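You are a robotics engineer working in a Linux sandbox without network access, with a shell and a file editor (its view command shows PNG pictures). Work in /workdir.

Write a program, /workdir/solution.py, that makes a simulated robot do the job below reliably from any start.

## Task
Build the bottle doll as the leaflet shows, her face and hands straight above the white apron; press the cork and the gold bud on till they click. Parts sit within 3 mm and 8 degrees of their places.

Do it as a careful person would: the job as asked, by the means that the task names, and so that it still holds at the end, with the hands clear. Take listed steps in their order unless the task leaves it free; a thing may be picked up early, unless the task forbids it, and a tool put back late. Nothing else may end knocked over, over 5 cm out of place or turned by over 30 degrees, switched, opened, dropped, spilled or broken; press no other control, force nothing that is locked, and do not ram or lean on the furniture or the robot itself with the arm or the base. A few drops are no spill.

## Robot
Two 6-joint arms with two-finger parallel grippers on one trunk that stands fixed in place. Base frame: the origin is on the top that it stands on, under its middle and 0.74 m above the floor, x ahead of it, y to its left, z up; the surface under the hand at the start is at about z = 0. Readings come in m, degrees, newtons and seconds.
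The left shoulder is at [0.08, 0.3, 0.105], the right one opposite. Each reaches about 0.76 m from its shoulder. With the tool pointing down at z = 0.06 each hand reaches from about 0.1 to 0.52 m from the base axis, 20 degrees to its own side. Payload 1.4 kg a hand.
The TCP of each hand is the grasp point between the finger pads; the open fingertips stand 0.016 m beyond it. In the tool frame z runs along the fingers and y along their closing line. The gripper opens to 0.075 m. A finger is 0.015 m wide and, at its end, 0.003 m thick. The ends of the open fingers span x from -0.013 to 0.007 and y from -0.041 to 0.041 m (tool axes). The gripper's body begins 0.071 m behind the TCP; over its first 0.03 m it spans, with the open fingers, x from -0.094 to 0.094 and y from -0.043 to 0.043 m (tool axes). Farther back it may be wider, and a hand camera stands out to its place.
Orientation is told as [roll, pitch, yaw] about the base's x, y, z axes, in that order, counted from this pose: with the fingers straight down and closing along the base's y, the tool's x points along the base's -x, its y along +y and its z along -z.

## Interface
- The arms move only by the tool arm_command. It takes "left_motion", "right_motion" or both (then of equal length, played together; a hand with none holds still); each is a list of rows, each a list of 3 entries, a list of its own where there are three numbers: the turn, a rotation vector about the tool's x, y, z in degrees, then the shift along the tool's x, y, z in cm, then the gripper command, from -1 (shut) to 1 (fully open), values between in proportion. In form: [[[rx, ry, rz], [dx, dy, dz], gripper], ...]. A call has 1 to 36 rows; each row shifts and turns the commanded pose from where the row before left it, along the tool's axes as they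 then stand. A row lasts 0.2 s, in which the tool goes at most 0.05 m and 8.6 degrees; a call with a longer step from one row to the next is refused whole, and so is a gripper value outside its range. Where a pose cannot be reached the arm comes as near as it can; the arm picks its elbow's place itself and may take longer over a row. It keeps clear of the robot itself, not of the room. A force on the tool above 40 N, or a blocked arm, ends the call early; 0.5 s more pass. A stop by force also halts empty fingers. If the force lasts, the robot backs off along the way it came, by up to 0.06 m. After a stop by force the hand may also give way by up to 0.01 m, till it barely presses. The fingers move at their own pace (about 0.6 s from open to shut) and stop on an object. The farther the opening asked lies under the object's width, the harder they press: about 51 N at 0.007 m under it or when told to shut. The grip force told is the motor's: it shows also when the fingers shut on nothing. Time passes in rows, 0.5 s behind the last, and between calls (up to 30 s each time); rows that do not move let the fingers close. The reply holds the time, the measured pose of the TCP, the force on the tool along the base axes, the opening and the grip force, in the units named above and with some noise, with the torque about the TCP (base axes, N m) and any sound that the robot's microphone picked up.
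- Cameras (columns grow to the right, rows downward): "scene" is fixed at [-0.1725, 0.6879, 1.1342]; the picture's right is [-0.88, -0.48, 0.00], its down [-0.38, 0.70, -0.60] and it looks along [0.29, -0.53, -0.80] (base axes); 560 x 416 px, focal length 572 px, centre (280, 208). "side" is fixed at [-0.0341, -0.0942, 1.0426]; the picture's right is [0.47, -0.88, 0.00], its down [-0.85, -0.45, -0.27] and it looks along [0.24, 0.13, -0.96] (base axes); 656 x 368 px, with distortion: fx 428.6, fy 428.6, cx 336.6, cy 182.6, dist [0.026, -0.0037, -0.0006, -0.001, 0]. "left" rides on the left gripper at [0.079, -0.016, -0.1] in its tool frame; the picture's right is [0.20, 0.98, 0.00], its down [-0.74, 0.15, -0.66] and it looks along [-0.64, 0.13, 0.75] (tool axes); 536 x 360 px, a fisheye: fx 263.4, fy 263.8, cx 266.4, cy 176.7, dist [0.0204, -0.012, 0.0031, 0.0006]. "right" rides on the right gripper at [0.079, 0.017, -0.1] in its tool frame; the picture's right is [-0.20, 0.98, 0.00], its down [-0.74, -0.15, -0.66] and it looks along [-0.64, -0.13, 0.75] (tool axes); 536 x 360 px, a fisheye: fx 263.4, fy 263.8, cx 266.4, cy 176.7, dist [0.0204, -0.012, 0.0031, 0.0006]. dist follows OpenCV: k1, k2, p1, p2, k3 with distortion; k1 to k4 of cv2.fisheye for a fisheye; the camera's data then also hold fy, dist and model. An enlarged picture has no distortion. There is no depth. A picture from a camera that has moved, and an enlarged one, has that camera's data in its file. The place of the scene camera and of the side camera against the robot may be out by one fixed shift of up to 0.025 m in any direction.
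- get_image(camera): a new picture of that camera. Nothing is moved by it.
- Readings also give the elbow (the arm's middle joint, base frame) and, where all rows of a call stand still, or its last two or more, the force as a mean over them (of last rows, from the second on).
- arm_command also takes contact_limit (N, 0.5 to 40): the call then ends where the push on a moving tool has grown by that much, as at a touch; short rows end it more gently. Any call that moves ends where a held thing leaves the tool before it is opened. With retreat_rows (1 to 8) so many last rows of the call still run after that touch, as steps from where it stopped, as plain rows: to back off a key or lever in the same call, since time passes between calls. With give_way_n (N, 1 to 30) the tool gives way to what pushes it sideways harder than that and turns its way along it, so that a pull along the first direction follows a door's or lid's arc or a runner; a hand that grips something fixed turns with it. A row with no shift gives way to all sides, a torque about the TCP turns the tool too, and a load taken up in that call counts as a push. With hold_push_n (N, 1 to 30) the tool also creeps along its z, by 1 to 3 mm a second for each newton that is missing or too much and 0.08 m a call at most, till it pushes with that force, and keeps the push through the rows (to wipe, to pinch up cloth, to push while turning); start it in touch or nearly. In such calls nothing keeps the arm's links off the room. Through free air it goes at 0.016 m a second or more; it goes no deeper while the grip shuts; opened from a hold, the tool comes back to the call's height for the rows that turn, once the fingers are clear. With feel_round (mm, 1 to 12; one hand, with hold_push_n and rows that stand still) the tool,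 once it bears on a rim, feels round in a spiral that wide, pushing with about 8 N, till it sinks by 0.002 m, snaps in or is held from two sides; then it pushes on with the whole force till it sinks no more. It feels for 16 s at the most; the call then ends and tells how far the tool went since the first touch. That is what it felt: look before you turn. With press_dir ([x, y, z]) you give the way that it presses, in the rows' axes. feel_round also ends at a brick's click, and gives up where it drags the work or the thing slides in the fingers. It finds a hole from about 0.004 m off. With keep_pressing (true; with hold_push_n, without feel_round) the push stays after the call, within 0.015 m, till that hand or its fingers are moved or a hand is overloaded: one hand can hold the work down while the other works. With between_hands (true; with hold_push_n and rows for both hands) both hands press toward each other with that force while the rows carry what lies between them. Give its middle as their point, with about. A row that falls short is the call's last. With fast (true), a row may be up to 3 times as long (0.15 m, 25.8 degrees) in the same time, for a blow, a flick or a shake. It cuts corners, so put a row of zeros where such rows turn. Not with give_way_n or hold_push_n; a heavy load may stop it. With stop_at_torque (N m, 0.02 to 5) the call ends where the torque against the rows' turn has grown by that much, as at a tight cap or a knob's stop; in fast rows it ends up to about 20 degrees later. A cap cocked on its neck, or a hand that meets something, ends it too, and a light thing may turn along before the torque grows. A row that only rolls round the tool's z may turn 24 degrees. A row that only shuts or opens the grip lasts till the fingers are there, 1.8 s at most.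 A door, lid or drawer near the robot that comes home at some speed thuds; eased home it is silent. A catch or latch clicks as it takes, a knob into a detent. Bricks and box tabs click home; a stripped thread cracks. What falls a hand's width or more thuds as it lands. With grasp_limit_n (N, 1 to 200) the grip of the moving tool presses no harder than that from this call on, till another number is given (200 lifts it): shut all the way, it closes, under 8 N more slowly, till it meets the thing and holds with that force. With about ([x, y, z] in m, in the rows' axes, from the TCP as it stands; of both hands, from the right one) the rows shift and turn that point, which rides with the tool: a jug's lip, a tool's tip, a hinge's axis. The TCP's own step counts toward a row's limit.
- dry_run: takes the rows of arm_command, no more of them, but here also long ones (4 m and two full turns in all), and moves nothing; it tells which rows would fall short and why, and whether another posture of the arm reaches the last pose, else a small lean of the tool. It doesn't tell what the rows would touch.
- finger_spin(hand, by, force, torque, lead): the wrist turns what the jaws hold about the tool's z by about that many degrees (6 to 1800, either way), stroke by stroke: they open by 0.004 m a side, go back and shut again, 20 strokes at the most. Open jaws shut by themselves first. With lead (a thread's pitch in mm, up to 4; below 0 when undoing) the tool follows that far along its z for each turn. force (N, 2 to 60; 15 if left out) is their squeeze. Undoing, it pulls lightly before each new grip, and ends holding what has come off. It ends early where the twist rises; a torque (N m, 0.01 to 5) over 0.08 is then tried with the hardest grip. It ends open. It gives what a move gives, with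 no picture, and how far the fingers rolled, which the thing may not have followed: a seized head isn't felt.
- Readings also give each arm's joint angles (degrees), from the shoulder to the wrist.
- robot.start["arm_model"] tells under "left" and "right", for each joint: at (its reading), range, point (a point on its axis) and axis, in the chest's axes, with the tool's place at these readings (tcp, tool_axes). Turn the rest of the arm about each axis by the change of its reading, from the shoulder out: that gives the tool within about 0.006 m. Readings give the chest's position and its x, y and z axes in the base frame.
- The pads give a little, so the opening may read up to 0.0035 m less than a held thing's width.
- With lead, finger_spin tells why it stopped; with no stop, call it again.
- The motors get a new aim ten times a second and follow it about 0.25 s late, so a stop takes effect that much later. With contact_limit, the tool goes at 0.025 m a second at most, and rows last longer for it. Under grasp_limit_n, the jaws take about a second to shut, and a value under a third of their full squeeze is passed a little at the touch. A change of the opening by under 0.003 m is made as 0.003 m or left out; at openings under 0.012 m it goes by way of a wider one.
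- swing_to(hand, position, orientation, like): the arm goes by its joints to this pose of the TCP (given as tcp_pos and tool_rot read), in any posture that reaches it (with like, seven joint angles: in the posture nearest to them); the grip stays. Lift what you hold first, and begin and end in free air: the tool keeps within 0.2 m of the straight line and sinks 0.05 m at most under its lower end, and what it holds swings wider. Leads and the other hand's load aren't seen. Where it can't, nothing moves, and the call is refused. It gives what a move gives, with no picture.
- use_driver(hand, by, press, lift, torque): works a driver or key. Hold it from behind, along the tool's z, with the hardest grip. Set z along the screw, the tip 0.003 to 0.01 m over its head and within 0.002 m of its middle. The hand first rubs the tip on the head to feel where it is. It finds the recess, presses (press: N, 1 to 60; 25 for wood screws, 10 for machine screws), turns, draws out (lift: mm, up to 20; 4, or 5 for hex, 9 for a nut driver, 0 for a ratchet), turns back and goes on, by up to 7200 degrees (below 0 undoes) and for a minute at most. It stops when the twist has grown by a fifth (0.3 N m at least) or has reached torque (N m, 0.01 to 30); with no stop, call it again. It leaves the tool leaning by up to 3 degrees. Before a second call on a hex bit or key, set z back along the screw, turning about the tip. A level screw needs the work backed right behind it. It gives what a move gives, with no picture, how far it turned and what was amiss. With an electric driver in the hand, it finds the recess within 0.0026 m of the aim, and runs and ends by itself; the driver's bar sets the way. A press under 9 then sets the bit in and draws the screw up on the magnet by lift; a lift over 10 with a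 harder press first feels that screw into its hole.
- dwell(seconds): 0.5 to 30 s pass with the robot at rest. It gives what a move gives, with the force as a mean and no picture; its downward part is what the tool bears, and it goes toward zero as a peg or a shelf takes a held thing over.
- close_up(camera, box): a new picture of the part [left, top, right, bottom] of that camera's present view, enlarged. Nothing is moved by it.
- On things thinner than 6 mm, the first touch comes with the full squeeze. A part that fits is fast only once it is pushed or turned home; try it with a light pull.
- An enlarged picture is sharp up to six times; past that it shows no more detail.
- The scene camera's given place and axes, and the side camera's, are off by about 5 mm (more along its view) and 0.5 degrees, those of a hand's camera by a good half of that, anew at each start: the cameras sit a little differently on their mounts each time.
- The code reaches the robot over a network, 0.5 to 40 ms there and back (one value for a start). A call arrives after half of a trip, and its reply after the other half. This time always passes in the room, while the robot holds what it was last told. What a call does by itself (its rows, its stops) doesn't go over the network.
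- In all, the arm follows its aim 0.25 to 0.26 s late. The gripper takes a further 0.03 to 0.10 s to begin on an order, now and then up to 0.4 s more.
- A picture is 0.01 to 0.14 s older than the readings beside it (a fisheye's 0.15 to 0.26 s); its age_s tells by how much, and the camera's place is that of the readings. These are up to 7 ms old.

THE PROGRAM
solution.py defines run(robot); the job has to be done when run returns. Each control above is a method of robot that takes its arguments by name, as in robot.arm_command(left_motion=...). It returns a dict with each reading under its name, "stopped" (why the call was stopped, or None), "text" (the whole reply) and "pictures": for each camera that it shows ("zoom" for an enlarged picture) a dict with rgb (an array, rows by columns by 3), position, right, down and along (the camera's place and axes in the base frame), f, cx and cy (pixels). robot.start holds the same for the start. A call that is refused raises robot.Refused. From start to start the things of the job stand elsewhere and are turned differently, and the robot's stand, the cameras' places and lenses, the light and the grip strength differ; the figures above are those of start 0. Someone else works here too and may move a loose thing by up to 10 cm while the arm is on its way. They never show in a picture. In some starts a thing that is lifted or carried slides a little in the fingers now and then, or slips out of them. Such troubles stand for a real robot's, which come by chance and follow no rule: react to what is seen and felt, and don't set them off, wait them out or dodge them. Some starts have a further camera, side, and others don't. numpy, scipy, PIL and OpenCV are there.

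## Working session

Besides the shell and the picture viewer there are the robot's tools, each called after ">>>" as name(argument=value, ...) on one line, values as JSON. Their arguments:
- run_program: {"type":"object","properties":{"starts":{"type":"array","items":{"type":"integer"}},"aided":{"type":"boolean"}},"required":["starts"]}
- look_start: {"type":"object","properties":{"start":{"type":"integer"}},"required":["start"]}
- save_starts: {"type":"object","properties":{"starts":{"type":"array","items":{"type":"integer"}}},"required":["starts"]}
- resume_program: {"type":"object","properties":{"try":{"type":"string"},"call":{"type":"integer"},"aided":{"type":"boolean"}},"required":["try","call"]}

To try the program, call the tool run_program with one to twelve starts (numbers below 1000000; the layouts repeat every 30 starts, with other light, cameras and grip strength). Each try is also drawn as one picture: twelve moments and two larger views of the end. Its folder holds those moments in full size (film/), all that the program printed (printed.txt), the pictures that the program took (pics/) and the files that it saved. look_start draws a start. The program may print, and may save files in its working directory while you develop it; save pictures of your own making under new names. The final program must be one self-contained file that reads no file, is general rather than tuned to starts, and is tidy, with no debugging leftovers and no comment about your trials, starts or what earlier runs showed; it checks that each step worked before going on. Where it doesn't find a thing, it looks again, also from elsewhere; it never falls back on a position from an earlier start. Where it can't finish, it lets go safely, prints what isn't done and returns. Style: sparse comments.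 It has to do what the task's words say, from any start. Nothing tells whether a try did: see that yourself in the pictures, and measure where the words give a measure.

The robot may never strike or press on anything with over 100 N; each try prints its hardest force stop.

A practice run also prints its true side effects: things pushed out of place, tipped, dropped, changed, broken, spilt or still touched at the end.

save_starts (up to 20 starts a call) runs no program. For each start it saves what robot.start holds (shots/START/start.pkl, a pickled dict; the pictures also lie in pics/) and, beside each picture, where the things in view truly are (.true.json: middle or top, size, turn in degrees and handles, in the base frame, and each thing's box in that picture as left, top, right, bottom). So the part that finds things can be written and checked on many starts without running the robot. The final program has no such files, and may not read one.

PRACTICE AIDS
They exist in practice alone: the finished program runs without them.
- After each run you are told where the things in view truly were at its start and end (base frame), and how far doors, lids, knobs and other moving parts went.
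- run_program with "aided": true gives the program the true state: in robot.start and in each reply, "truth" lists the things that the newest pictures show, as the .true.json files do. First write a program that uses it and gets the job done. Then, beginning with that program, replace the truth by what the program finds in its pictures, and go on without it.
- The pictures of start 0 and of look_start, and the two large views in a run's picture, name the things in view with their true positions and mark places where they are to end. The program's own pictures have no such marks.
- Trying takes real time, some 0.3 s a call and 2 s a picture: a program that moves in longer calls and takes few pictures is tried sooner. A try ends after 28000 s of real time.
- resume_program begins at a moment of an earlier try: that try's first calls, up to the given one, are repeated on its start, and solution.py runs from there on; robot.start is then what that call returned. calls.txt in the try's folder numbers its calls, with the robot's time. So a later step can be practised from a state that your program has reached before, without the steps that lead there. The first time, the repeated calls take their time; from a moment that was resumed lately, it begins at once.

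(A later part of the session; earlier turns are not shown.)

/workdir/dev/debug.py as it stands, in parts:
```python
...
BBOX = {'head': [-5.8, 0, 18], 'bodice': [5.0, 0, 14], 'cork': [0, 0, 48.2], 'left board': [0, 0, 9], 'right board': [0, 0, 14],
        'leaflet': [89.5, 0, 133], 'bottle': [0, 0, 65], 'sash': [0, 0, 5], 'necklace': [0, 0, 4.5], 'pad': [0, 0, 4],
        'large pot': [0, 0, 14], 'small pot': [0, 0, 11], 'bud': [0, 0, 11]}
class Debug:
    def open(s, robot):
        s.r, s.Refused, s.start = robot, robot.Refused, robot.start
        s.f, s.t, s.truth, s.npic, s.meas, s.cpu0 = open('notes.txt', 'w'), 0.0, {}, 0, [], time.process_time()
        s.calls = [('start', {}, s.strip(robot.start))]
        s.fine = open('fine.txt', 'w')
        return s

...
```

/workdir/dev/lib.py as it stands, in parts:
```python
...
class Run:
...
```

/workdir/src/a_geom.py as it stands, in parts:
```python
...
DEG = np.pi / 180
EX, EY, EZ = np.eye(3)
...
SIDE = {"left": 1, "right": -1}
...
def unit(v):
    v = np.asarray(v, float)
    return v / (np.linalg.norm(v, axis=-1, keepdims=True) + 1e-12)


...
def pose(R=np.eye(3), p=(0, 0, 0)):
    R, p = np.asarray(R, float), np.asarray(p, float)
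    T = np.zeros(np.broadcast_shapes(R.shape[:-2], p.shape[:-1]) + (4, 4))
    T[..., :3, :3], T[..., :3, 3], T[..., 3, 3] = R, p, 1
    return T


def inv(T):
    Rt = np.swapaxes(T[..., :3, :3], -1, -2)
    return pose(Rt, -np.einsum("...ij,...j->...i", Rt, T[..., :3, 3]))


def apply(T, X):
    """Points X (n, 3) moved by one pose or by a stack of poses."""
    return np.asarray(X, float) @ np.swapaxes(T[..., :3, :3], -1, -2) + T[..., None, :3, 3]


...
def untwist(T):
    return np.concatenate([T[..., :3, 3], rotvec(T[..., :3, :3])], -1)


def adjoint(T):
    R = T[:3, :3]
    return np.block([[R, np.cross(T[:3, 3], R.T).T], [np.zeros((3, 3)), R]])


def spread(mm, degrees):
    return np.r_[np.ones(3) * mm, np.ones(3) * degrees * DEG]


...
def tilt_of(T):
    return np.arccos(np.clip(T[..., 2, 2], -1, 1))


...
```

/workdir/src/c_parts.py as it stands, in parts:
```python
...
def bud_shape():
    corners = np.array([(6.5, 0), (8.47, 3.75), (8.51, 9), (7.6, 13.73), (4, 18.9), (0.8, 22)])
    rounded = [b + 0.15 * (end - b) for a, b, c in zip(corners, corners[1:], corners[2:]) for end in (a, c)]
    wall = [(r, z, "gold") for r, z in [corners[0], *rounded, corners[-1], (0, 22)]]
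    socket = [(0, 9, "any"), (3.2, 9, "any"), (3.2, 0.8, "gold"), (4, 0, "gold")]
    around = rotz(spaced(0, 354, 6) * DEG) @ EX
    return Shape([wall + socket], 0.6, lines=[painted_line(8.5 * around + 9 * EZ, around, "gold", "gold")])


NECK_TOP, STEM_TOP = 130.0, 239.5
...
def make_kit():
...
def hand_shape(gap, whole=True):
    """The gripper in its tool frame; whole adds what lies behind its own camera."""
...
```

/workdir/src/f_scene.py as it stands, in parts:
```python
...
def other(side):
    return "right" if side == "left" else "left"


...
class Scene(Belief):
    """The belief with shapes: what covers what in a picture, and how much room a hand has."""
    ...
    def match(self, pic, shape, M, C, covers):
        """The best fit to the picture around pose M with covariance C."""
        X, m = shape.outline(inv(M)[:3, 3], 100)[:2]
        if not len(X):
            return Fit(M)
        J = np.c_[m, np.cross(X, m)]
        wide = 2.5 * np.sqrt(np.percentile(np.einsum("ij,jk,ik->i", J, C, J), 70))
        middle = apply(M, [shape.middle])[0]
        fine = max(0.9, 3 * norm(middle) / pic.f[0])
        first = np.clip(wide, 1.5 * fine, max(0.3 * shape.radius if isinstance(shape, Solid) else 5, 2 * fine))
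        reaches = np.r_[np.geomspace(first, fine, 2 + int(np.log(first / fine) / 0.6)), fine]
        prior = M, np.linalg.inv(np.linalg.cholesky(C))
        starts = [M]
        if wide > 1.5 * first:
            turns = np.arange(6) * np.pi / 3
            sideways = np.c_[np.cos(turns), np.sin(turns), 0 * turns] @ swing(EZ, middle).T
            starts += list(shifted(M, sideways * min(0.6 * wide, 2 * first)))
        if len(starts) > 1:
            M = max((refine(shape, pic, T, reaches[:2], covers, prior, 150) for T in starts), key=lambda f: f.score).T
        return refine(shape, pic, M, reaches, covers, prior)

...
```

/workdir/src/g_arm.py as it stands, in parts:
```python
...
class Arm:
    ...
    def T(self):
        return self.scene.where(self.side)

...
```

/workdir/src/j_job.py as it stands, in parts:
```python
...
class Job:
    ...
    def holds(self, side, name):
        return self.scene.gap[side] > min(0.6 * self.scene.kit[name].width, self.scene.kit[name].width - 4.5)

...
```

```bash
cd /workdir && sed -i -E "s/ring_shape\([0-9.]+, [0-9.]+, 8,/ring_shape(13.25, 14.45, 8,/; s/\(6.5, 0\), \(8.47, 3.75\), \(8.51, 9\), \(7.6, 13.73\), \(4, 18.9\)/(6.45, 0), (8.4, 3.75), (8.45, 9), (7.55, 13.7), (4, 18.9)/; s/painted_line\(8.5 \* around/painted_line(8.45 * around/" src/c_parts.py
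python3 - <<'EOF'
import re,glob
for d in sorted(glob.glob('/workdir/runs/014*')):
    cur=None
    for l in open(d+'/fine.txt'):
        m=re.search(r'aligned (.*) watched (\w+) .* lag \[([^\]]*)\]',l)
        if m: cur=[d[-2:],m[1][:5],m[2][0],m[3].split()[2],'|'];continue
        m=re.search(r'lower (\S+) (\S+) \[[^\]]*\] lag \[([^\]]*)\]',l)
        if m and cur: cur.append(f"{float(m[2]):.0f}/{float(m[3].split()[2]):.0f}");continue
        if cur and ('SETBACK' in l or 'seated' in l):
            print(*cur, 'STUCK' if 'SETBACK' in l else '');cur=None
EOF
```

```text
60 sash T -0.1 | 1/-1 -0/-0 -2/2 1/1 -2/3 2/2 0/1 2/-1 -0/-1 0/-1 
60 bodic T -0.1 | 1/-1 -1/0 -2/3 -0/3 2/1 1/0 1/-0 1/-1 -0/-1 
60 neckl T 4.4 | 3/1 -1/2 0/1 1/0 1/-1 
60 cork T 0.1 | 1/-1 3/-5 STUCK
60 cork T 1.8 | 2/-0 1/-2 1/-3 
61 sash T 1.9 | 2/0 -0/0 1/-1 -2/2 1/1 1/0 1/-1 0/-1 -2/1 -0/2 
61 bodic T 4.7 | 2/3 0/2 2/0 -2/2 2/-0 -1/1 0/1 1/0 
61 neckl T 2.6 | 2/1 -2/2 -0/3 0/2 0/2 
61 cork T 3.3 | 2/1 1/0 
61 head T 2.3 | 1/2 0/2 -0/2 -1/3 0/3 1/2 -1/3 1/2 7/-5 STUCK
61 head T 4.1 | 2/2 -0/2 -1/4 1/3 -0/4 -0/4 0/4 1/3 1/3 -2/4 1/4 2/2 1/1 1/0 
61 pad T 3.5 | 1/3 3/-0 7/-6 STUCK
61 pad T 4.4 | 3/2 3/-1 5/-5 STUCK
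61 pad T 3.1 | -0/4 2/1 4/-2 -4/2 -1/2 0/2 -1/3 1/2 -1/3 -0/3 1/2 
61 large T 4.3 | 0/4 -1/5 -1/6 0/5 1/4 1/4 -2/6 -0/6 2/5 0/4 1/3 
61 small T 5.7 | -0/6 1/5 1/4 -0/4 -1/5 0/5 0/4 
61 bud T 3.1 | 2/1 1/0 -3/4 
62 sash T 1.7 | 2/-0 -1/1 -0/1 -1/2 -0/2 1/2 2/-0 0/-1 -0/-0 -0/-0 
62 bodic T -0.4 | -1/1 -2/3 1/2 1/2 -1/2 2/0 2/-2 -1/-1 -0/-1 
62 neckl T 5.1 | 4/2 3/-1 -0/-1 0/-1 0/-2 
62 cork T 0.9 | 2/-1 0/-1 1/-2 
62 head T 1.9 | 1/1 1/-0 -2/2 -0/2 -1/3 3/1 1/0 -2/2 -0/2 1/2 3/-2 -0/-1 -2/1 0/1 1/-0 
62 pad T -1.5 | -0/-2 3/-4 STUCK
62 pad T 0.8 | 2/-1 4/-5 STUCK
62 pad T -1.4 | 0/-2 -0/-2 -1/-1 1/-1 -0/-1 1/-2 0/-2 0/-2 -1/-2 2/-3 1/-4 
62 large T 0.2 | -1/1 0/0 -0/1 1/-0 0/-0 -1/0 -1/1 0/1 2/-1 -1/-0 0/-0 
62 small T 1.2 | 3/-2 -2/-1 -0/-0 -1/0 0/0 0/-1 0/-1 
62 bud T -0.7 | 1/-2 -1/-1 
63 sash T 1.9 | 2/0 -1/1 1/1 0/0 0/0 -1/2 2/-1 2/-2 -1/-1 0/-2 
63 bodic T -2.1 | -2/-0 1/-2 -0/-1 -1/-0 -0/0 4/-4 -0/-3 -3/-0 0/-0 
63 neckl T 0.6 | -1/1 2/-0 -1/1 0/0 1/-0 
63 cork T 0.8 | 1/0 3/-3 3/-6 STUCK
63 cork T 0.7 | -1/2 2/-0 1/-1 
63 head T 4.5 | 1/3 -0/4 -1/5 1/4 2/2 -2/4 -1/5 1/4 0/4 0/4 2/2 -1/4 -1/5 1/4 1/3 
63 pad T 1.7 | 1/1 4/-2 6/-8 STUCK
63 pad T 1.9 | -0/2 2/0 5/-5 STUCK
63 pad T 2.7 | 1/2 3/-2 6/-8 STUCK
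63 pad T 1.1 | 0/1 3/-2 6/-8 STUCK
63 pad T 0.1 | 1/-1 -0/-0 -1/0 -0/1 1/-0 0/-1 0/-1 -1/0 1/-1 3/-4 -0/-3 
63 large T 2.5 | -1/3 -0/4 1/3 2/1 -3/4 1/2 -1/4 0/3 0/3 -0/3 2/1 
63 small T 1.2 | -1/2 -1/3 -0/3 0/3 0/2 0/2 1/2 -0/2 0/2 
63 bud T 3.5 | 2/1 2/-1 
68 sash T 0.1 | 2/-1 -2/0 -1/2 -1/2 1/1 1/0 1/-0 2/-2 1/-4 -0/-3 
68 bodic T 0.3 | -0/1 -2/2 -1/3 0/3 6/-3 -3/-0 1/-1 0/-1 
68 neckl T 1.6 | 2/-0 -1/0 2/-1 -3/1 0/1 
68 cork T 3.1 | -1/4 2/2 1/1 
68 head T 4.2 | 2/3 3/-0 -4/4 2/1 -0/2 -2/4 1/3 2/1 -2/3 -0/3 0/3 10/-7 STUCK
68 head T 4.7 | 3/2 2/0 -1/1 -2/3 -1/4 1/3 1/2 -1/3 1/2 2/0 -0/1 0/0 -1/1 1/0 
68 pad T 3.1 | 2/2 2/-1 5/-6 STUCK
68 pad T 4.4 | 2/3 3/0 6/-5 STUCK
68 pad T 1. | 1/1 -1/2 -1/3 1/3 1/2 1/2 1/2 -1/3 0/3 -1/4 1/3 
68 large T 2.9 | -0/3 1/3 1/2 1/1 -1/2 -0/3 -0/4 2/2 -0/3 -0/4 2/2 
68 small T 1.2 | -2/4 0/4 0/4 2/2 -1/3 1/2 0/2 
68 bud T 1.8 | 1/1 2/-0 1/-1 
70 sash T 3.5 | 2/2 1/1 -2/3 3/0 0/-0 3/-3 -2/-2 0/-2 0/-2 0/-2 
70 bodic T 2.1 | 3/-1 1/-2 -1/-1 -3/2 1/1 0/1 2/-1 1/-2 0/-2 
70 neckl T 2.3 | 2/-0 2/-2 -0/-2 -1/-1 0/-1 
70 cork T 2.6 | 1/1 1/-0 
70 head T 3.1 | 1/3 2/1 -1/3 3/0 -0/1 -0/1 0/1 1/0 -2/3 0/3 1/1 0/1 0/1 1/1 
70 pad T 2.2 | 1/1 1/0 -1/1 1/1 0/0 -0/1 0/1 0/1 1/-0 -1/1 -0/1 0/1 
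70 large T 1.9 | 3/-0 -3/2 0/2 1/2 1/0 -1/2 1/1 0/1 1/0 0/0 1/-0 
70 small T 0.5 | 0/0 2/-1 -3/2 -0/3 2/1 1/-0 -2/2 0/2 1/1 
70 bud T 1.8 | -0/2 2/1 1/0 
71 sash T -0.2 | 1/-1 -2/1 0/1 0/0 2/-2 0/-2 1/-3 1/-4 -0/-3 -0/-3 
71 bodic T 2.1 | -0/2 3/-1 0/-1 -0/-1 -0/-1 2/-2 -3/0 0/0 1/-0 
71 neckl T 2.5 | 3/-0 3/-3 -1/-2 -2/0 0/0 
71 cork T 0.3 | 0/-0 0/-1 1/-2 
71 head T 1.7 | -1/3 -1/4 1/4 1/3 2/1 -0/2 -1/3 0/3 0/3 1/2 2/1 -1/2 1/2 0/2 1/2 
71 pad T 0.7 | 1/0 2/-2 4/-6 STUCK
71 pad T 2. | 0/2 3/-1 6/-7 STUCK
71 pad T 3. | 1/2 0/2 0/2 -1/3 0/3 1/2 0/2 2/0 -0/1 -2/3 1/2 
71 large T 1.6 | 1/0 -0/1 -2/3 0/3 -1/4 1/3 2/2 -2/4 1/3 1/3 1/2 0/2 
71 small T 0.3 | -4/4 1/3 -0/3 2/1 -2/2 -1/3 1/2 -1/3 0/2 
71 bud T 1.7 | -2/4 1/3 2/1 
73 sash T 1.5 | 3/-2 -2/0 0/0 -1/1 2/-0 -0/-0 1/-1 0/-1 0/-2 -0/-2 
73 bodic T 2.7 | 2/0 2/-1 -2/1 0/1 0/0 1/-1 0/-2 1/-2 0/-2 
73 neckl T 2.7 | 1/2 -0/2 -0/2 0/2 1/1 
73 cork T 1.5 | -0/2 1/0 
73 head T 0.3 | -0/1 1/0 2/-1 -1/-0 -2/1 0/2 1/1 -0/1 1/1 1/-0 -0/-0 -1/1 2/-0 1/-1 1/-2 
73 pad T -0.9 | 1/-2 3/-5 STUCK
73 pad T -1.6 | 0/-2 3/-5 STUCK
73 pad T -0.6 | 1/-2 1/-2 -2/-1 1/-1 0/-2 -1/-1 2/-2 -1/-1 0/-1 2/-3 1/-3 0/-3 
73 large T 0.2 | -1/1 1/0 0/0 -1/1 1/-0 -1/1 -0/1 0/1 1/-0 -0/0 0/-0 
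73 small T 0.2 | 1/-1 1/-2 -2/-0 1/-2 -1/-0 -0/-0 -1/1 1/0 1/-1 
73 bud T -0.7 | 2/-3 -3/0 
75 sash T -0.6 | -1/0 1/-0 -0/0 -2/2 1/1 2/-1 -1/-1 -0/-0 2/-2 0/-3 
75 bodic T 1.5 | -0/2 1/1 3/-2 0/-2 -0/-2 -4/1 -0/1 -0/1 0/1 
75 neckl T 3.9 | 3/1 2/-1 2/-3 -0/-3 0/-3 
75 cork T 2.7 | -0/3 2/2 3/-1 
75 head T 2.1 | 2/0 2/-1 -1/-0 -2/1 -0/2 0/1 -1/2 2/0 -1/2 -1/3 -0/3 2/1 2/-0 -0/-0 1/-1 
75 pad T -1. | -0/-1 -1/-0 -0/-0 0/-1 -1/-0 0/-1 -2/0 0/-0 0/-1 -1/0 -0/0 1/-0 
75 large T 2. | 1/0 0/0 -2/2 0/1 -2/2 0/2 0/1 -0/1 -0/1 -0/1 0/0 
75 small T 4.2 | 3/1 3/-2 0/-3 -2/-2 -2/0 1/-1 -1/-0 0/-1 
75 bud T 1.6 | 0/1 -0/1 
76 sash T 1.7 | 2/-1 -1/0 -1/1 0/2 -1/2 0/2 1/1 1/-0 2/-2 0/-3 
76 bodic T 1. | 1/-0 0/-1 -1/-0 -1/1 2/-1 -0/-1 -0/-0 -1/0 1/-1 
76 neckl T 0.9 | 2/-1 1/-2 -1/-1 -1/0 0/-0 
76 cork T 3. | 3/0 3/-3 
76 head T 7.1 | 1/6 0/6 -0/6 -0/6 0/6 1/6 0/6 -0/6 -0/6 1/6 4/2 13/-11 STUCK
76 head T 5.6 | -1/6 1/6 -0/6 0/6 -1/7 0/7 1/6 0/6 -1/7 1/6 1/6 -1/7 2/4 0/4 0/4 
76 pad T 6. | 2/5 2/2 5/-3 14/-17 STUCK
76 pad T 6.1 | 3/3 4/-1 7/-7 STUCK
76 pad T 0.9 | -3/4 -1/5 -1/6 2/4 -1/6 0/5 -0/5 2/4 2/2 2/-0 4/-4 STUCK
76 pad T 2.2 | 1/1 -2/4 -1/4 0/4 0/4 -1/5 2/2 -2/4 -1/5 3/2 5/-3 4/-7 STUCK
76 pad T 6.9 | 2/5 1/4 -0/4 -0/4 0/4 -0/4 0/4 1/3 2/1 3/-2 6/-8 STUCK
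76 pad T 5.7 | 3/3 1/2 -4/6 -1/7 3/4 4/-0 -3/3 0/3 -1/4 2/2 4/-2 4/-6 STUCK
76 pad T 5.4 | 1/4 0/4 1/3 -2/5 2/3 0/3 -0/3 0/2 1/2 3/-1 4/-6 STUCK
78 sash T -0.5 | -2/1 0/1 1/-0 2/-2 -0/-2 1/-3 -0/-2 0/-2 0/-3 1/-3 
78 bodic T 2.1 | 1/1 2/-1 1/-2 1/-2 -1/-1 -1/-0 -1/0 0/0 0/0 
78 neckl T 2.1 | 3/-1 -2/0 1/-1 0/-1 
78 cork T -1. | -1/0 1/-1 
78 head T 1.8 | 0/2 -2/3 1/3 1/2 0/2 -0/2 2/-0 -2/2 0/2 -0/3 -0/3 -1/4 3/1 0/1 0/1 
78 pad T 1.4 | 3/-1 0/-2 -1/-0 1/-1 0/-1 0/-1 -1/-0 1/-2 -2/0 -0/0 3/-2 1/-3 
78 large T 4.4 | 2/2 -3/5 -0/5 1/4 0/4 -0/4 -1/5 0/5 0/5 1/4 2/2 
78 small T 3.9 | 1/2 -2/4 -0/4 1/3 0/3 -0/3 -1/4 -0/4 0/4 
78 bud T 4. | 0/4 2/2 
84 sash T 1. | 1/-0 1/-1 -1/-0 -1/1 -1/1 3/-2 -1/-1 1/-2 -0/-2 
84 bodic T -1. | -4/2 -0/3 1/2 0/1 -1/2 1/1 1/0 1/-1 1/-2 
84 neckl T 0.9 | -0/1 0/1 0/0 1/-1 
84 cork T 0.2 | 2/-2 2/-4 3/-6 STUCK
84 cork T 1.2 | -0/1 2/-0 2/-2 
84 head T 1.5 | 2/-0 -2/1 -2/3 1/3 2/1 -0/2 -0/2 0/2 0/2 -0/3 1/2 -0/2 0/2 1/1 1/1 
84 pad T 0.1 | -0/0 2/-1 2/-2 1/-4 -1/-3 -1/-2 1/-2 0/-2 -0/-2 1/-3 2/-4 2/-6 
84 large T 5. | 4/1 2/-1 4/-4 6/-9 STUCK
84 large T 1.2 | 1/1 2/-1 3/-4 -0/-3 -1/-1 5/-6 STUCK
84 large T -0.1 | -0/1 2/-1 3/-3 -1/-2 1/-3 11/-13 STUCK
84 large T 0.6 | 2/-1 2/-3 5/-8 STUCK
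84 large T -0.7 | 1/-1 1/-1 -2/1 2/-1 1/-1 1/-2 -1/-1 0/-1 1/-1 1/-2 1/-2 
84 small T 0.9 | 3/-2 0/-2 1/-3 -1/-1 -1/-0 -0/0 0/0 1/-0 2/-2 
84 bud T -0.3 | 2/-2 -2/1 -1/2 
```

```bash
cd /workdir && for s in "61 head" "68 head" "76 head" "84 large"; do set -- $s; echo == $s; grep -n -B5 -m1 "SETBACK the $2.* sticks" runs/014_start$1/fine.txt | cut -c1-150; done; grep -A14 "aligned large" runs/014_start84/fine.txt | grep -v " see " | cut -c1-170 | head -44
```

```text
== 61 head
272-[328 504s c111] lower 219.7 0.3 [-0.2  0.9] lag [ 0.8 -1.2  2.6] [-0.3, 1.3, 0.7]
273-[329 505s c111] lower 209.7 0.8 [-0.1  0.8] lag [ 0.7 -1.   1.9] [-0.8, 0.3, 0.0]
274-[330 507s c111] lower 199.7 -0.6 [0.  0.5] lag [ 0.6 -0.8  2.6] [0.9, 0.6, 0.7]
275-[331 509s c111] lower 189.7 0.9 [0.  0.5] lag [ 0.2 -0.3  1.8] [0.1, 1.2, 1.5]
276-[332 511s c111] lower 179.7 7.3 [-1.2  0.6] lag [-1.1 -0.7 -5.2] [0.8, 0.8, 2.5]
277:[332 511s c111] SETBACK the head sticks
== 68 head
277-[325 510s c120] lower 181.6 2.1 [0.3 0.1] lag [1.4 2.8 0.9] [-0.1, -0.2, 0.7]
278-[326 512s c120] lower 171.6 -2.1 [-0.4 -0.3] lag [1.2 2.3 2.9] [-0.2, -0.5, 1.0]
279-[327 514s c120] lower 161.6 -0.2 [1.1 0.1] lag [2.  2.9 3. ] [0.2, 0.0, 0.6]
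280-[328 516s c120] lower 151.6 0.2 [ 0.4 -0.4] lag [2.6 2.7 2.8] [-0.5, -0.4, 1.0]
281-[329 518s c120] lower 141.6 9.8 [-2.7 -1.9] lag [ 0.9  0.7 -6.8] [-0.5, -0.6, 3.3]
282:[329 518s c120] SETBACK the head sticks
== 76 head
304-[342 570s c143] lower 180.8 -0.1 [-0.   0.4] lag [-0.3  0.6  5.6] [0.1, 0.3, 0.3]
305-[343 571s c144] lower 170.8 -0.5 [0.5 0.2] lag [0.1 0.9 6.2] [-0.1, 0.9, 0.3]
306-[344 573s c144] lower 160.8 0.6 [0.4 0. ] lag [0.3 1.2 5.8] [-0.7, 1.1, 0.7]
307-[345 575s c144] lower 150.8 3.9 [ 0.1 -0. ] lag [0.5 1.4 2. ] [0.8, -0.5, 1.7]
308-[346 577s c144] lower 140.8 13.4 [-3.3 -1.5] lag [ -1.7  -0.5 -11. ] [-0.5, 0.4, 3.6]
309:[346 577s c144] SETBACK the head sticks
== 84 large
391-[449 667s c135] aligned large pot watched True [  0.1  -0.4 241.2] lag [-0.1 -0.8  5. ] off[-0.3 -1.2 -2.5] tilt 0.7/3 | off[ 0.5  0.1 -0.2] tilt 
392-[450 668s c135] lower 238.6 4.3 [ 0. -1.] lag [ 0.1 -1.   1.1] [-0.2, -0.2, 0.7]
393-[451 669s c135] lower 235.6 2.3 [ 0.1 -0.5] lag [ 0.7 -1.3 -0.7] [0.9, -0.8, 0.4]
394-[452 670s c136] lower 232.6 3.6 [ 0.1 -0. ] lag [ 0.9 -1.2 -3.8] [-0.1, -0.4, 2.4]
395-[453 672s c136] lower 229.6 6.2 [-0.3 -0.9] lag [ 0.4 -1.  -9.4] [-0.3, -1.3, 0.8]
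396:[453 672s c136] SETBACK the large pot sticks
[449 667s c135] aligned large pot watched True [  0.1  -0.4 241.2] lag [-0.1 -0.8  5. ] off[-0.3 -1.2 -2.5] tilt 0.7/3 | off[ 0.5  0.1 -0.2] tilt 0.3/0 dyaw -0.0
[450 668s c135] lower 238.6 4.3 [ 0. -1.] lag [ 0.1 -1.   1.1] [-0.2, -0.2, 0.7]
[451 669s c135] lower 235.6 2.3 [ 0.1 -0.5] lag [ 0.7 -1.3 -0.7] [0.9, -0.8, 0.4]
[452 670s c136] lower 232.6 3.6 [ 0.1 -0. ] lag [ 0.9 -1.2 -3.8] [-0.1, -0.4, 2.4]
[453 672s c136] lower 229.6 6.2 [-0.3 -0.9] lag [ 0.4 -1.  -9.4] [-0.3, -1.3, 0.8]
[453 672s c136] SETBACK the large pot sticks
--
[476 705s c140] aligned large pot watched True [ -0.3   0.2 242.5] lag [-0.8 -0.9  1.2] off[-0.4 -1.  -1.4] tilt 0.7/2 | off[ 0.4  1.2 -0.2] tilt 0.2/0 dyaw 0.1
[477 706s c140] lower 239.8 0.9 [ 0.5 -0.2] lag [-0.4 -0.5  0.6] [0.5, -0.2, 0.7]
[478 707s c140] lower 236.8 1.5 [ 0.8 -0.7] lag [ 0.8 -0.7 -0.6] [-0.3, 0.8, 0.7]
[479 708s c140] lower 233.8 3.4 [-0.3 -0.5] lag [ 0.9 -1.1 -3.6] [0.3, -0.5, 1.0]
[480 709s c140] lower 230.8 -0.3 [-0.3 -1.1] lag [ 0.2 -1.1 -2.9] [-0.1, -0.3, 0.1]
[481 711s c140] lower 220.8 -1.3 [-0.1 -0.5] lag [ 0.2 -1.5 -1.4] [-0.9, 0.1, 1.1]
[482 713s c140] lower 210.8 4.9 [ 0.7 -0.6] lag [ 1.1 -1.2 -5.9] [0.5, 0.2, 2.1]
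[482 713s c140] SETBACK the large pot sticks
--
[499 734s c144] aligned large pot watched True [ -0.2   0.2 241.3] lag [-0.6 -0.4 -0.1] off[-0.1  1.  -1.4] tilt 0.8/1 | off[ 0.1  1.1 -0.1] tilt 0.1/0 dyaw 0.5
[500 735s c144] lower 238.7 -0.2 [-0.1 -0.6] lag [-1.  -0.3  0.6] [-0.1, 0.2, 0.2]
[501 736s c144] lower 235.7 1.9 [0.5 0. ] lag [ 0.  -0.5 -0.8] [0.2, -2.1, -0.8]
[502 737s c144] lower 232.7 2.9 [-0.2 -0.5] lag [ 0.  -0.8 -3.3] [0.2, -0.5, 0.0]
[503 739s c144] lower 229.7 -0.9 [ 0.  -0.5] lag [-0.5 -0.6 -2. ] [-0.6, 0.7, -0.7]
[504 740s c144] lower 219.7 1.3 [-0.   0.1] lag [ 0.4 -1.4 -2.9] [-0.3, 0.0, 0.4]
[505 742s c144] lower 209.7 10.9 [-0.6 -0.3] lag [  0.   -1.5 -13.4] [-0.4, -0.9, 3.2]
[505 742s c144] SETBACK the large pot sticks
--
[523 772s c149] aligned large pot watched True [ -0.   -0.5 240.5] lag [ 1.  -1.3  0.6] off[ 0.1 -1.  -2.2] tilt 0.6/1 | off[ 0.6  1.6 -0.1] tilt 0.1/0 dyaw 0.3
[524 772s c149] lower 238.0 2.3 [-0.1  0.3] lag [ 0.6 -1.  -1.3] [-0.2, 0.1, 2.0]
[525 774s c149] lower 235.0 2.2 [-0.5  0.5] lag [ 0.4 -1.3 -3. ] [-0.3, 0.2, 1.6]
[526 775s c149] lower 232.0 5.1 [-0.2  0.6] lag [ 0.3 -1.2 -7.6] [-0.6, -1.0, 1.1]
[526 775s c149] SETBACK the large pot sticks
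--
[538 790s c152] aligned large pot watched True [  0.2   0.3 241.1] lag [ 0.1 -0.9 -0.7] off[ 0.3 -0.3 -0.6] tilt 0.8/0 | off[ 0.2  1.5 -0.1] tilt 0.3/0 dyaw -0.7
[539 790s c152] lower 238.6 0.9 [-0. -0.] lag [ 0.2 -1.  -1.1] [1.2, -1.2, 0.7]
[540 792s c152] lower 235.6 0.7 [0.2 0.1] lag [ 0.1 -0.7 -1.4] [0.1, -0.6, 2.1]
[541 792s c152] lower 232.6 -1.5 [-0.1 -0.7] lag [-0.1 -0.8  0.6] [0.7, 0.3, 0.0]
[542 793s c152] lower 229.6 1.7 [-0.7  0.3] lag [-0.6 -1.2 -0.6] [-0.7, 0.4, -1.6]
[543 795s c152] lower 219.6 1.3 [0.6 0.8] lag [ 0.1 -0.8 -1.4] [0.2, 0.2, 1.2]
[544 797s c152] lower 209.6 1.2 [-0.3  0.1] lag [-0.2 -1.  -2.1] [0.6, -0.6, 0.0]
[545 799s c152] lower 199.6 -0.9 [0.1 0. ] lag [-0.1 -1.  -0.8] [-0.6, -0.5, -0.2]
[546 801s c153] lower 189.6 0.3 [-0.3  0.1] lag [-0.4 -1.1 -0.6] [0.0, -0.3, -0.3]
[547 802s c153] lower 185.6 0.6 [ 0.4 -0.2] lag [ 0.1 -1.  -0.8] [-0.4, 0.3, -0.2]
[548 803s c153] lower 181.6 1.2 [ 0.3 -0.5] lag [-0.2 -0.6 -1.5] [0.8, -0.3, 1.1]
[549 804s c153] lower 179.3 1.0 [-0.6  0.1] lag [-1.  -0.7 -1.9] [-0.5, 1.8, 1.1]
[549 804s c153] seated large pot [1.4 1.3 0.7 0. ] False | off[ 0.2  0.5 -0.1] tilt 0.3/0 dyaw -0.7
```

```bash
cd /workdir && cat > /tmp/wt.py <<'EOF'
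# watcher's free view of held parts: tilt and shift across its line of sight
exec(open('/workdir/dev/lib.py').read())
kit=make_kit()
for n in sys.argv[1:]:
  for d in sorted(glob.glob('runs/01[4-9]*')):
    if not os.path.exists(d+'/log.pkl'): continue
    r=Run(d);out=[]
    for i,m in enumerate(r.meas):
        if m['name']!=n or m['parent']!=other(m['side']) or m['truth'] is None: continue
        sp='bottle' if kit[n].entry<STEM_TOP else 'cork'
        ms=[x for x in r.meas[i:i+3] if x['name']==sp and x['truth'] is not None and x['pic']==m['pic']]
        if not ms: continue
        s=ms[-1];so=apply(s['camera']@s['poses'][sp],[BBOX[sp]])[0]-1000*np.array(s['truth']['centre'])
        pic=r.pic(m['pic']);pic.gain=m['gain'];h=other(m['side'])
        cov=[(hand_shape(round(m['gap'][x]),x==h),m['poses'][x]) for x in SIDE]+[(kit[sp].shape,m['poses'][sp])]
        M=m['M'];sh=kit[n].shape;Hm=m['poses'][h];v=M[:3,:3].T@unit(apply(M,[kit[n].centre])[0]-apply(Hm,[[79,0,-100]])[0]);a=unit(np.cross(v,EZ))
        A=adjoint(pose(p=kit[n].holds[0]*EZ));u=A@np.r_[v*(2 if n=='pad' else 1.2),0,0,0];w=A@np.r_[0,0,0,a*(2 if n=='cork' else .7)*DEG]
        C=np.diag(spread(.5,.6)**2)+np.outer(u,u)+np.outer(w,w)
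        f=Scene.match(None,pic,sh,M,C,cov);dd=untwist(inv(M)@f.T)
        e=lambda T:(apply(m['camera']@T,[BBOX[n]])[0]-1000*np.array(m['truth']['centre'])-so)@((m['camera']@M)[:3,:3]@v)
        out.append(f"[n{f.count} {m['score']:.2f}>{f.score:.2f} e {e(M):.1f}>{e(f.T):.1f} t {tilt_of(m['camera']@M)/DEG:.1f}>{tilt_of(m['camera']@f.T)/DEG:.1f}/{m['truth']['tilt']}]")
    print(n,d[-2:],*out[:4])
EOF
python3 /tmp/wt.py cork pad
```

```text
cork 60 [n162 0.63>0.65 e 1.3>0.2 t 0.1>1.9/2] [n185 0.61>0.61 e 1.1>0.1 t 0.9>0.8/1] [n234 0.64>0.64 e 0.9>0.1 t 0.4>1.6/2] [n250 0.63>0.64 e 1.0>0.0 t 0.3>1.6/1]
cork 61 [n166 0.57>0.56 e 1.1>0.4 t 0.9>2.9/3] [n192 0.55>0.56 e 2.1>0.9 t 0.5>1.2/2]
cork 62 [n170 0.59>0.58 e 0.5>-0.0 t 0.5>2.8/3] [n186 0.50>0.50 e 1.5>0.2 t 0.3>1.9/2]
cork 63 [n120 0.43>0.43 e -0.0>-0.4 t 0.0>2.0/2] [n177 0.44>0.44 e -0.2>0.5 t 0.7>0.8/1] [n174 0.55>0.55 e 1.3>0.4 t 0.7>1.4/2] [n200 0.50>0.49 e 1.4>1.0 t 0.5>1.1/1]
cork 68 [n202 0.59>0.60 e 0.8>0.1 t 0.3>1.5/2] [n215 0.58>0.58 e 1.4>0.3 t 0.4>1.2/2]
cork 70 [n124 0.62>0.62 e 0.5>0.3 t 0.3>1.7/2] [n199 0.56>0.56 e 1.6>0.5 t 0.6>0.9/1]
cork 71 [n204 0.53>0.53 e -0.3>-0.3 t 0.5>2.4/3] [n187 0.54>0.53 e 1.4>0.5 t 0.2>1.2/2]
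cork 73 [n174 0.58>0.58 e 0.0>0.2 t 0.6>2.7/3] [n194 0.58>0.58 e 1.3>0.3 t 0.1>1.9/2]
cork 75 [n181 0.65>0.66 e -0.0>-0.6 t 0.2>2.0/2] [n183 0.67>0.68 e 0.3>-0.0 t 0.3>1.1/1]
cork 76 [n167 0.66>0.66 e 0.7>1.0 t 0.3>1.9/2] [n186 0.53>0.53 e 0.9>-0.3 t 0.4>1.6/2]
cork 78 [n137 0.63>0.63 e -0.5>-0.6 t 0.4>2.4/3] [n193 0.55>0.56 e 0.6>-0.6 t 0.5>1.4/2]
cork 84 [n161 0.50>0.51 e -0.1>0.7 t 0.2>1.5/2] [n180 0.58>0.57 e 1.2>0.9 t 0.2>1.2/1] [n172 0.63>0.61 e 0.7>0.1 t 0.6>1.2/2] [n202 0.56>0.54 e 1.2>0.4 t 0.3>1.1/1]
pad 60
pad 61 [n50 0.40>0.42 e 4.0>4.1 t 0.5>1.4/1] [n47 0.52>0.45 e 3.9>4.3 t 0.8>2.4/2] [n39 0.83>0.82 e 3.5>0.5 t 0.4>0.6/1] [n26 0.73>0.68 e 2.7>2.4 t 0.6>1.3/2]
pad 62 [n64 0.53>0.52 e 7.1>5.4 t 11.8>13.0/12] [n42 0.66>0.60 e 6.0>5.2 t 0.7>1.8/1] [n50 0.61>0.59 e 5.6>2.3 t 0.8>0.3/2] [n52 0.60>0.54 e 5.6>3.7 t 0.5>1.2/2]
pad 63 [n56 0.67>0.67 e 5.6>4.0 t 0.5>1.6/0] [n51 0.64>0.63 e 4.4>3.8 t 0.5>1.4/1] [n66 0.49>0.38 e 5.2>4.5 t 0.5>1.7/1] [n57 0.73>0.73 e 3.7>4.8 t 0.8>1.7/1]
pad 68 [n25 0.29>0.38 e 4.9>3.4 t 0.6>0.9/179] [n39 0.44>0.57 e 3.9>1.5 t 0.6>0.6/179] [n13 0.03>0.05 e 3.3>1.8 t 0.1>0.1/179] [n34 0.19>0.23 e 3.6>2.7 t 0.1>1.1/180]
pad 70 [n69 0.56>0.53 e 2.1>0.1 t 2.6>3.4/3] [n54 0.44>0.44 e -0.3>0.3 t 1.9>0.6/2]
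pad 71 [n80 0.52>0.54 e 7.4>3.9 t 1.4>2.8/1] [n78 0.50>0.50 e 4.7>4.6 t 0.7>3.1/1] [n78 0.47>0.54 e 4.5>1.5 t 1.1>1.7/1] [n83 0.38>0.45 e 3.5>1.7 t 0.8>1.6/0]
pad 73 [n48 0.66>0.68 e 4.3>3.7 t 1.4>2.2/1] [n42 0.65>0.60 e 4.7>3.5 t 1.1>1.9/1] [n46 0.24>0.29 e 4.6>4.6 t 1.0>1.1/1] [n79 0.42>0.56 e 3.9>1.2 t 1.0>1.5/1]
pad 75 [n41 0.61>0.55 e 2.0>3.0 t 1.0>2.8/2] [n53 0.61>0.66 e -0.1>0.1 t 0.3>1.5/1]
pad 76 [n23 0.50>0.47 e 6.2>6.4 t 0.3>0.4/5] [n25 0.45>0.38 e 5.9>5.5 t 0.5>0.8/5] [n21 0.64>0.53 e 3.7>3.4 t 4.0>4.3/4] [n26 0.62>0.48 e 4.1>4.2 t 0.5>1.6/1]
pad 78 [n53 0.67>0.68 e 5.1>4.2 t 0.7>1.4/0] [n51 0.66>0.67 e 3.3>2.7 t 1.0>1.7/1]
pad 84 [n0 0.00>0.00 e 2.5>2.5 t 0.5>0.5/1] [n0 0.00>0.00 e 2.9>2.9 t 0.3>0.3/1]
```

```bash
cd /workdir && sed -i 's/J, C, J), 70))/J, C, J), 92))/' src/f_scene.py && python3 /tmp/wt.py pad "large pot" bud head | cut -c1-150; C=4 S=380 python3 dev/show.py 014_start76 $(grep " [lr] pad sc" runs/014_start76/fine.txt | awk '{print substr($5,2)}' | sed -n '8,9p') 014_start84  $(grep " [lr] pad sc" runs/014_start84/fine.txt | awk '{print substr($5,2)}' | sed -n '5,6p')
```

```text
pad 60
pad 61 [n59 0.40>0.57 e 4.0>0.4 t 0.5>1.7/1] [n63 0.52>0.59 e 3.9>0.7 t 0.8>2.4/2] [n39 0.83>0.82 e 3.5>0.5 t 0.4>0.7/1] [n26 0.73>0.68 e 2.7>2.4 t 0.
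pad 62 [n63 0.53>0.53 e 7.1>5.6 t 11.8>13.0/12] [n42 0.66>0.60 e 6.0>5.2 t 0.7>1.9/1] [n58 0.61>0.58 e 5.6>0.0 t 0.8>0.6/2] [n53 0.60>0.57 e 5.6>2.1 t
pad 63 [n68 0.67>0.65 e 5.6>1.4 t 0.5>0.9/0] [n60 0.64>0.67 e 4.4>1.3 t 0.5>0.6/1] [n76 0.49>0.47 e 5.2>1.4 t 0.5>0.4/1] [n69 0.73>0.72 e 3.7>1.2 t 0.
pad 68 [n34 0.29>0.42 e 4.9>1.0 t 0.6>0.5/179] [n39 0.44>0.56 e 3.9>1.4 t 0.6>0.6/179] [n0 0.03>0.00 e 3.3>-1.0 t 0.1>0.3/179] [n35 0.19>0.39 e 3.6>1.
pad 70 [n69 0.56>0.52 e 2.1>0.1 t 2.6>3.4/3] [n56 0.44>0.61 e -0.3>0.4 t 1.9>2.9/2]
pad 71 [n81 0.52>0.54 e 7.4>3.5 t 1.4>2.6/1] [n85 0.50>0.56 e 4.7>2.2 t 0.7>1.9/1] [n78 0.47>0.53 e 4.5>1.5 t 1.1>1.7/1] [n79 0.38>0.56 e 3.5>-0.0 t 0
pad 73 [n62 0.66>0.72 e 4.3>1.2 t 1.4>1.9/1] [n57 0.65>0.67 e 4.7>1.6 t 1.1>1.3/1] [n25 0.24>0.64 e 4.6>-0.4 t 1.0>0.9/1] [n80 0.42>0.56 e 3.9>1.1 t 1
pad 75 [n54 0.61>0.60 e 2.0>-0.0 t 1.0>2.0/2] [n53 0.61>0.65 e -0.1>0.1 t 0.3>1.5/1]
pad 76 [n37 0.50>0.60 e 6.2>1.6 t 0.3>3.0/5] [n39 0.45>0.54 e 5.9>0.8 t 0.5>2.8/5] [n32 0.64>0.63 e 3.7>-0.1 t 4.0>4.3/4] [n29 0.62>0.67 e 4.1>0.9 t 0
pad 78 [n64 0.67>0.68 e 5.1>1.7 t 0.7>0.9/0] [n56 0.66>0.70 e 3.3>1.1 t 1.0>1.0/1]
pad 84 [n0 0.00>0.00 e 2.5>2.5 t 0.5>0.5/1] [n0 0.00>0.00 e 2.9>2.9 t 0.3>0.3/1]
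large pot 60
large pot 61 [n98 0.58>0.58 e -1.5>-0.7 t 0.7>0.6/1] [n96 0.58>0.57 e -0.7>-0.4 t 0.5>0.5/0]
large pot 62 [n74 0.64>0.65 e -1.1>-0.7 t 0.5>0.5/0] [n93 0.63>0.63 e -0.3>-0.2 t 0.2>0.2/0]
large pot 63 [n61 0.48>0.46 e -1.2>-0.1 t 0.5>1.0/1] [n51 0.43>0.41 e -0.4>-0.4 t 0.2>0.3/0]
large pot 68 [n142 0.44>0.44 e -0.2>-0.1 t 0.1>0.7/0] [n138 0.46>0.47 e -0.1>0.1 t 0.4>0.1/0]
large pot 70 [n114 0.46>0.45 e -0.9>-0.9 t 1.9>2.7/2] [n70 0.39>0.39 e -1.3>-0.3 t 2.2>2.0/2]
large pot 71 [n123 0.51>0.51 e -1.7>-0.7 t 1.5>1.6/2] [n100 0.53>0.53 e -0.3>-0.5 t 0.4>0.5/1]
large pot 73 [n49 0.55>0.56 e -0.4>0.6 t 0.7>1.2/1] [n58 0.50>0.51 e 0.2>0.4 t 0.7>1.1/1]
large pot 75 [n47 0.48>0.47 e -0.1>-0.1 t 1.3>2.4/2] [n78 0.49>0.49 e -0.5>-0.1 t 0.3>1.0/1]
large pot 76
large pot 78 [n71 0.48>0.43 e -0.3>0.5 t 0.9>1.7/1] [n62 0.56>0.55 e 0.4>0.0 t 0.7>0.9/0]
large pot 84 [n13 0.04>0.04 e -3.5>-5.3 t 0.1>0.0/3] [n32 0.33>0.28 e -4.3>-0.6 t 0.7>2.7/3] [n51 0.64>0.61 e -4.2>-2.4 t 0.5>1.8/3] [n71 0.70>0.68 e 
bud 60
bud 61 [n69 0.56>0.63 e -0.4>-0.3 t 0.7>2.3/3] [n60 0.55>0.60 e -0.9>-0.8 t 0.3>1.4/3]
bud 62 [n48 0.64>0.68 e -1.0>-0.6 t 0.7>1.9/3] [n72 0.53>0.61 e -0.2>-0.4 t 0.1>2.3/3]
bud 63 [n43 0.50>0.58 e -0.8>-0.3 t 0.6>2.4/4] [n54 0.47>0.57 e -0.5>-0.2 t 0.2>1.4/3]
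bud 68 [n35 0.61>0.61 e -0.5>-0.6 t 1.3>2.0/4] [n57 0.50>0.54 e -0.2>-0.9 t 0.7>1.8/3] [n48 0.07>0.08 e -10.0>-12.4 t 5.8>5.6/3]
bud 70 [n68 0.54>0.60 e -0.3>-0.4 t 1.8>0.7/2] [n66 0.53>0.59 e -1.1>-1.3 t 1.7>1.1/2]
bud 71 [n61 0.43>0.51 e -1.1>-0.8 t 0.5>2.0/4] [n63 0.47>0.53 e -1.5>-0.8 t 0.4>1.4/3]
bud 73 [n47 0.58>0.63 e -1.2>-0.5 t 0.6>1.4/3] [n62 0.53>0.60 e -1.5>-1.1 t 0.4>1.2/3]
bud 75 [n67 0.63>0.69 e -1.5>-1.4 t 1.0>2.5/3] [n68 0.63>0.64 e -1.7>-1.4 t 0.7>1.1/2]
bud 76
bud 78 [n56 0.55>0.62 e -1.5>-1.2 t 0.4>2.2/3] [n72 0.54>0.61 e -1.0>-0.9 t 0.7>1.8/3]
bud 84 [n46 0.58>0.64 e -0.5>-0.0 t 0.7>1.3/3] [n53 0.59>0.67 e -0.6>-0.2 t 1.0>1.7/3]
head 60
head 61 [n156 0.08>0.07 e 0.0>0.9 t 32.2>32.1/32] [n44 0.45>0.45 e -1.2>-0.7 t 0.4>0.9/1] [n134 0.44>0.43 e -2.1>-1.5 t 1.1>3.2/3] [n103 0.43>0.43 e -
head 62 [n161 0.56>0.56 e -1.8>-1.2 t 1.0>0.7/1] [n153 0.57>0.56 e -2.0>-1.6 t 0.7>1.3/1]
head 63 [n152 0.56>0.55 e -0.8>-0.3 t 1.0>1.3/1] [n146 0.57>0.56 e -1.1>-0.5 t 0.3>1.1/1]
head 68 [n155 0.59>0.56 e -2.5>-1.1 t 2.3>2.9/2] [n136 0.56>0.57 e -1.2>-1.1 t 0.3>0.2/1] [n153 0.62>0.63 e -0.6>-1.1 t 0.5>1.1/0] [n146 0.63>0.64 e -
head 70 [n128 0.39>0.39 e -1.7>-1.4 t 1.5>0.5/2] [n83 0.38>0.39 e -2.2>-1.8 t 1.7>1.2/2]
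head 71 [n180 0.54>0.53 e -3.2>-1.8 t 0.3>2.0/1] [n178 0.54>0.53 e -1.5>-1.5 t 1.0>1.0/1]
head 73 [n163 0.55>0.53 e -2.2>-1.7 t 1.0>1.4/1] [n163 0.55>0.55 e -1.4>-1.5 t 1.3>1.8/1]
head 75 [n169 0.57>0.56 e -2.9>-1.9 t 1.2>0.4/1] [n165 0.56>0.56 e -1.3>-1.5 t 0.8>0.5/1]
head 76 [n176 0.56>0.56 e -0.8>-1.7 t 0.7>2.7/1] [n178 0.54>0.53 e -2.0>-1.6 t 0.5>1.8/1] [n176 0.52>0.52 e -1.9>-1.9 t 0.2>2.8/1] [n178 0.54>0.54 e -
head 78 [n151 0.60>0.57 e -2.4>-1.2 t 1.3>1.1/2] [n151 0.60>0.59 e -1.0>-1.3 t 0.8>1.3/1]
head 84 [n159 0.60>0.56 e -0.2>-0.4 t 1.0>0.3/1] [n164 0.62>0.60 e -1.2>-0.5 t 0.6>0.7/1]
```

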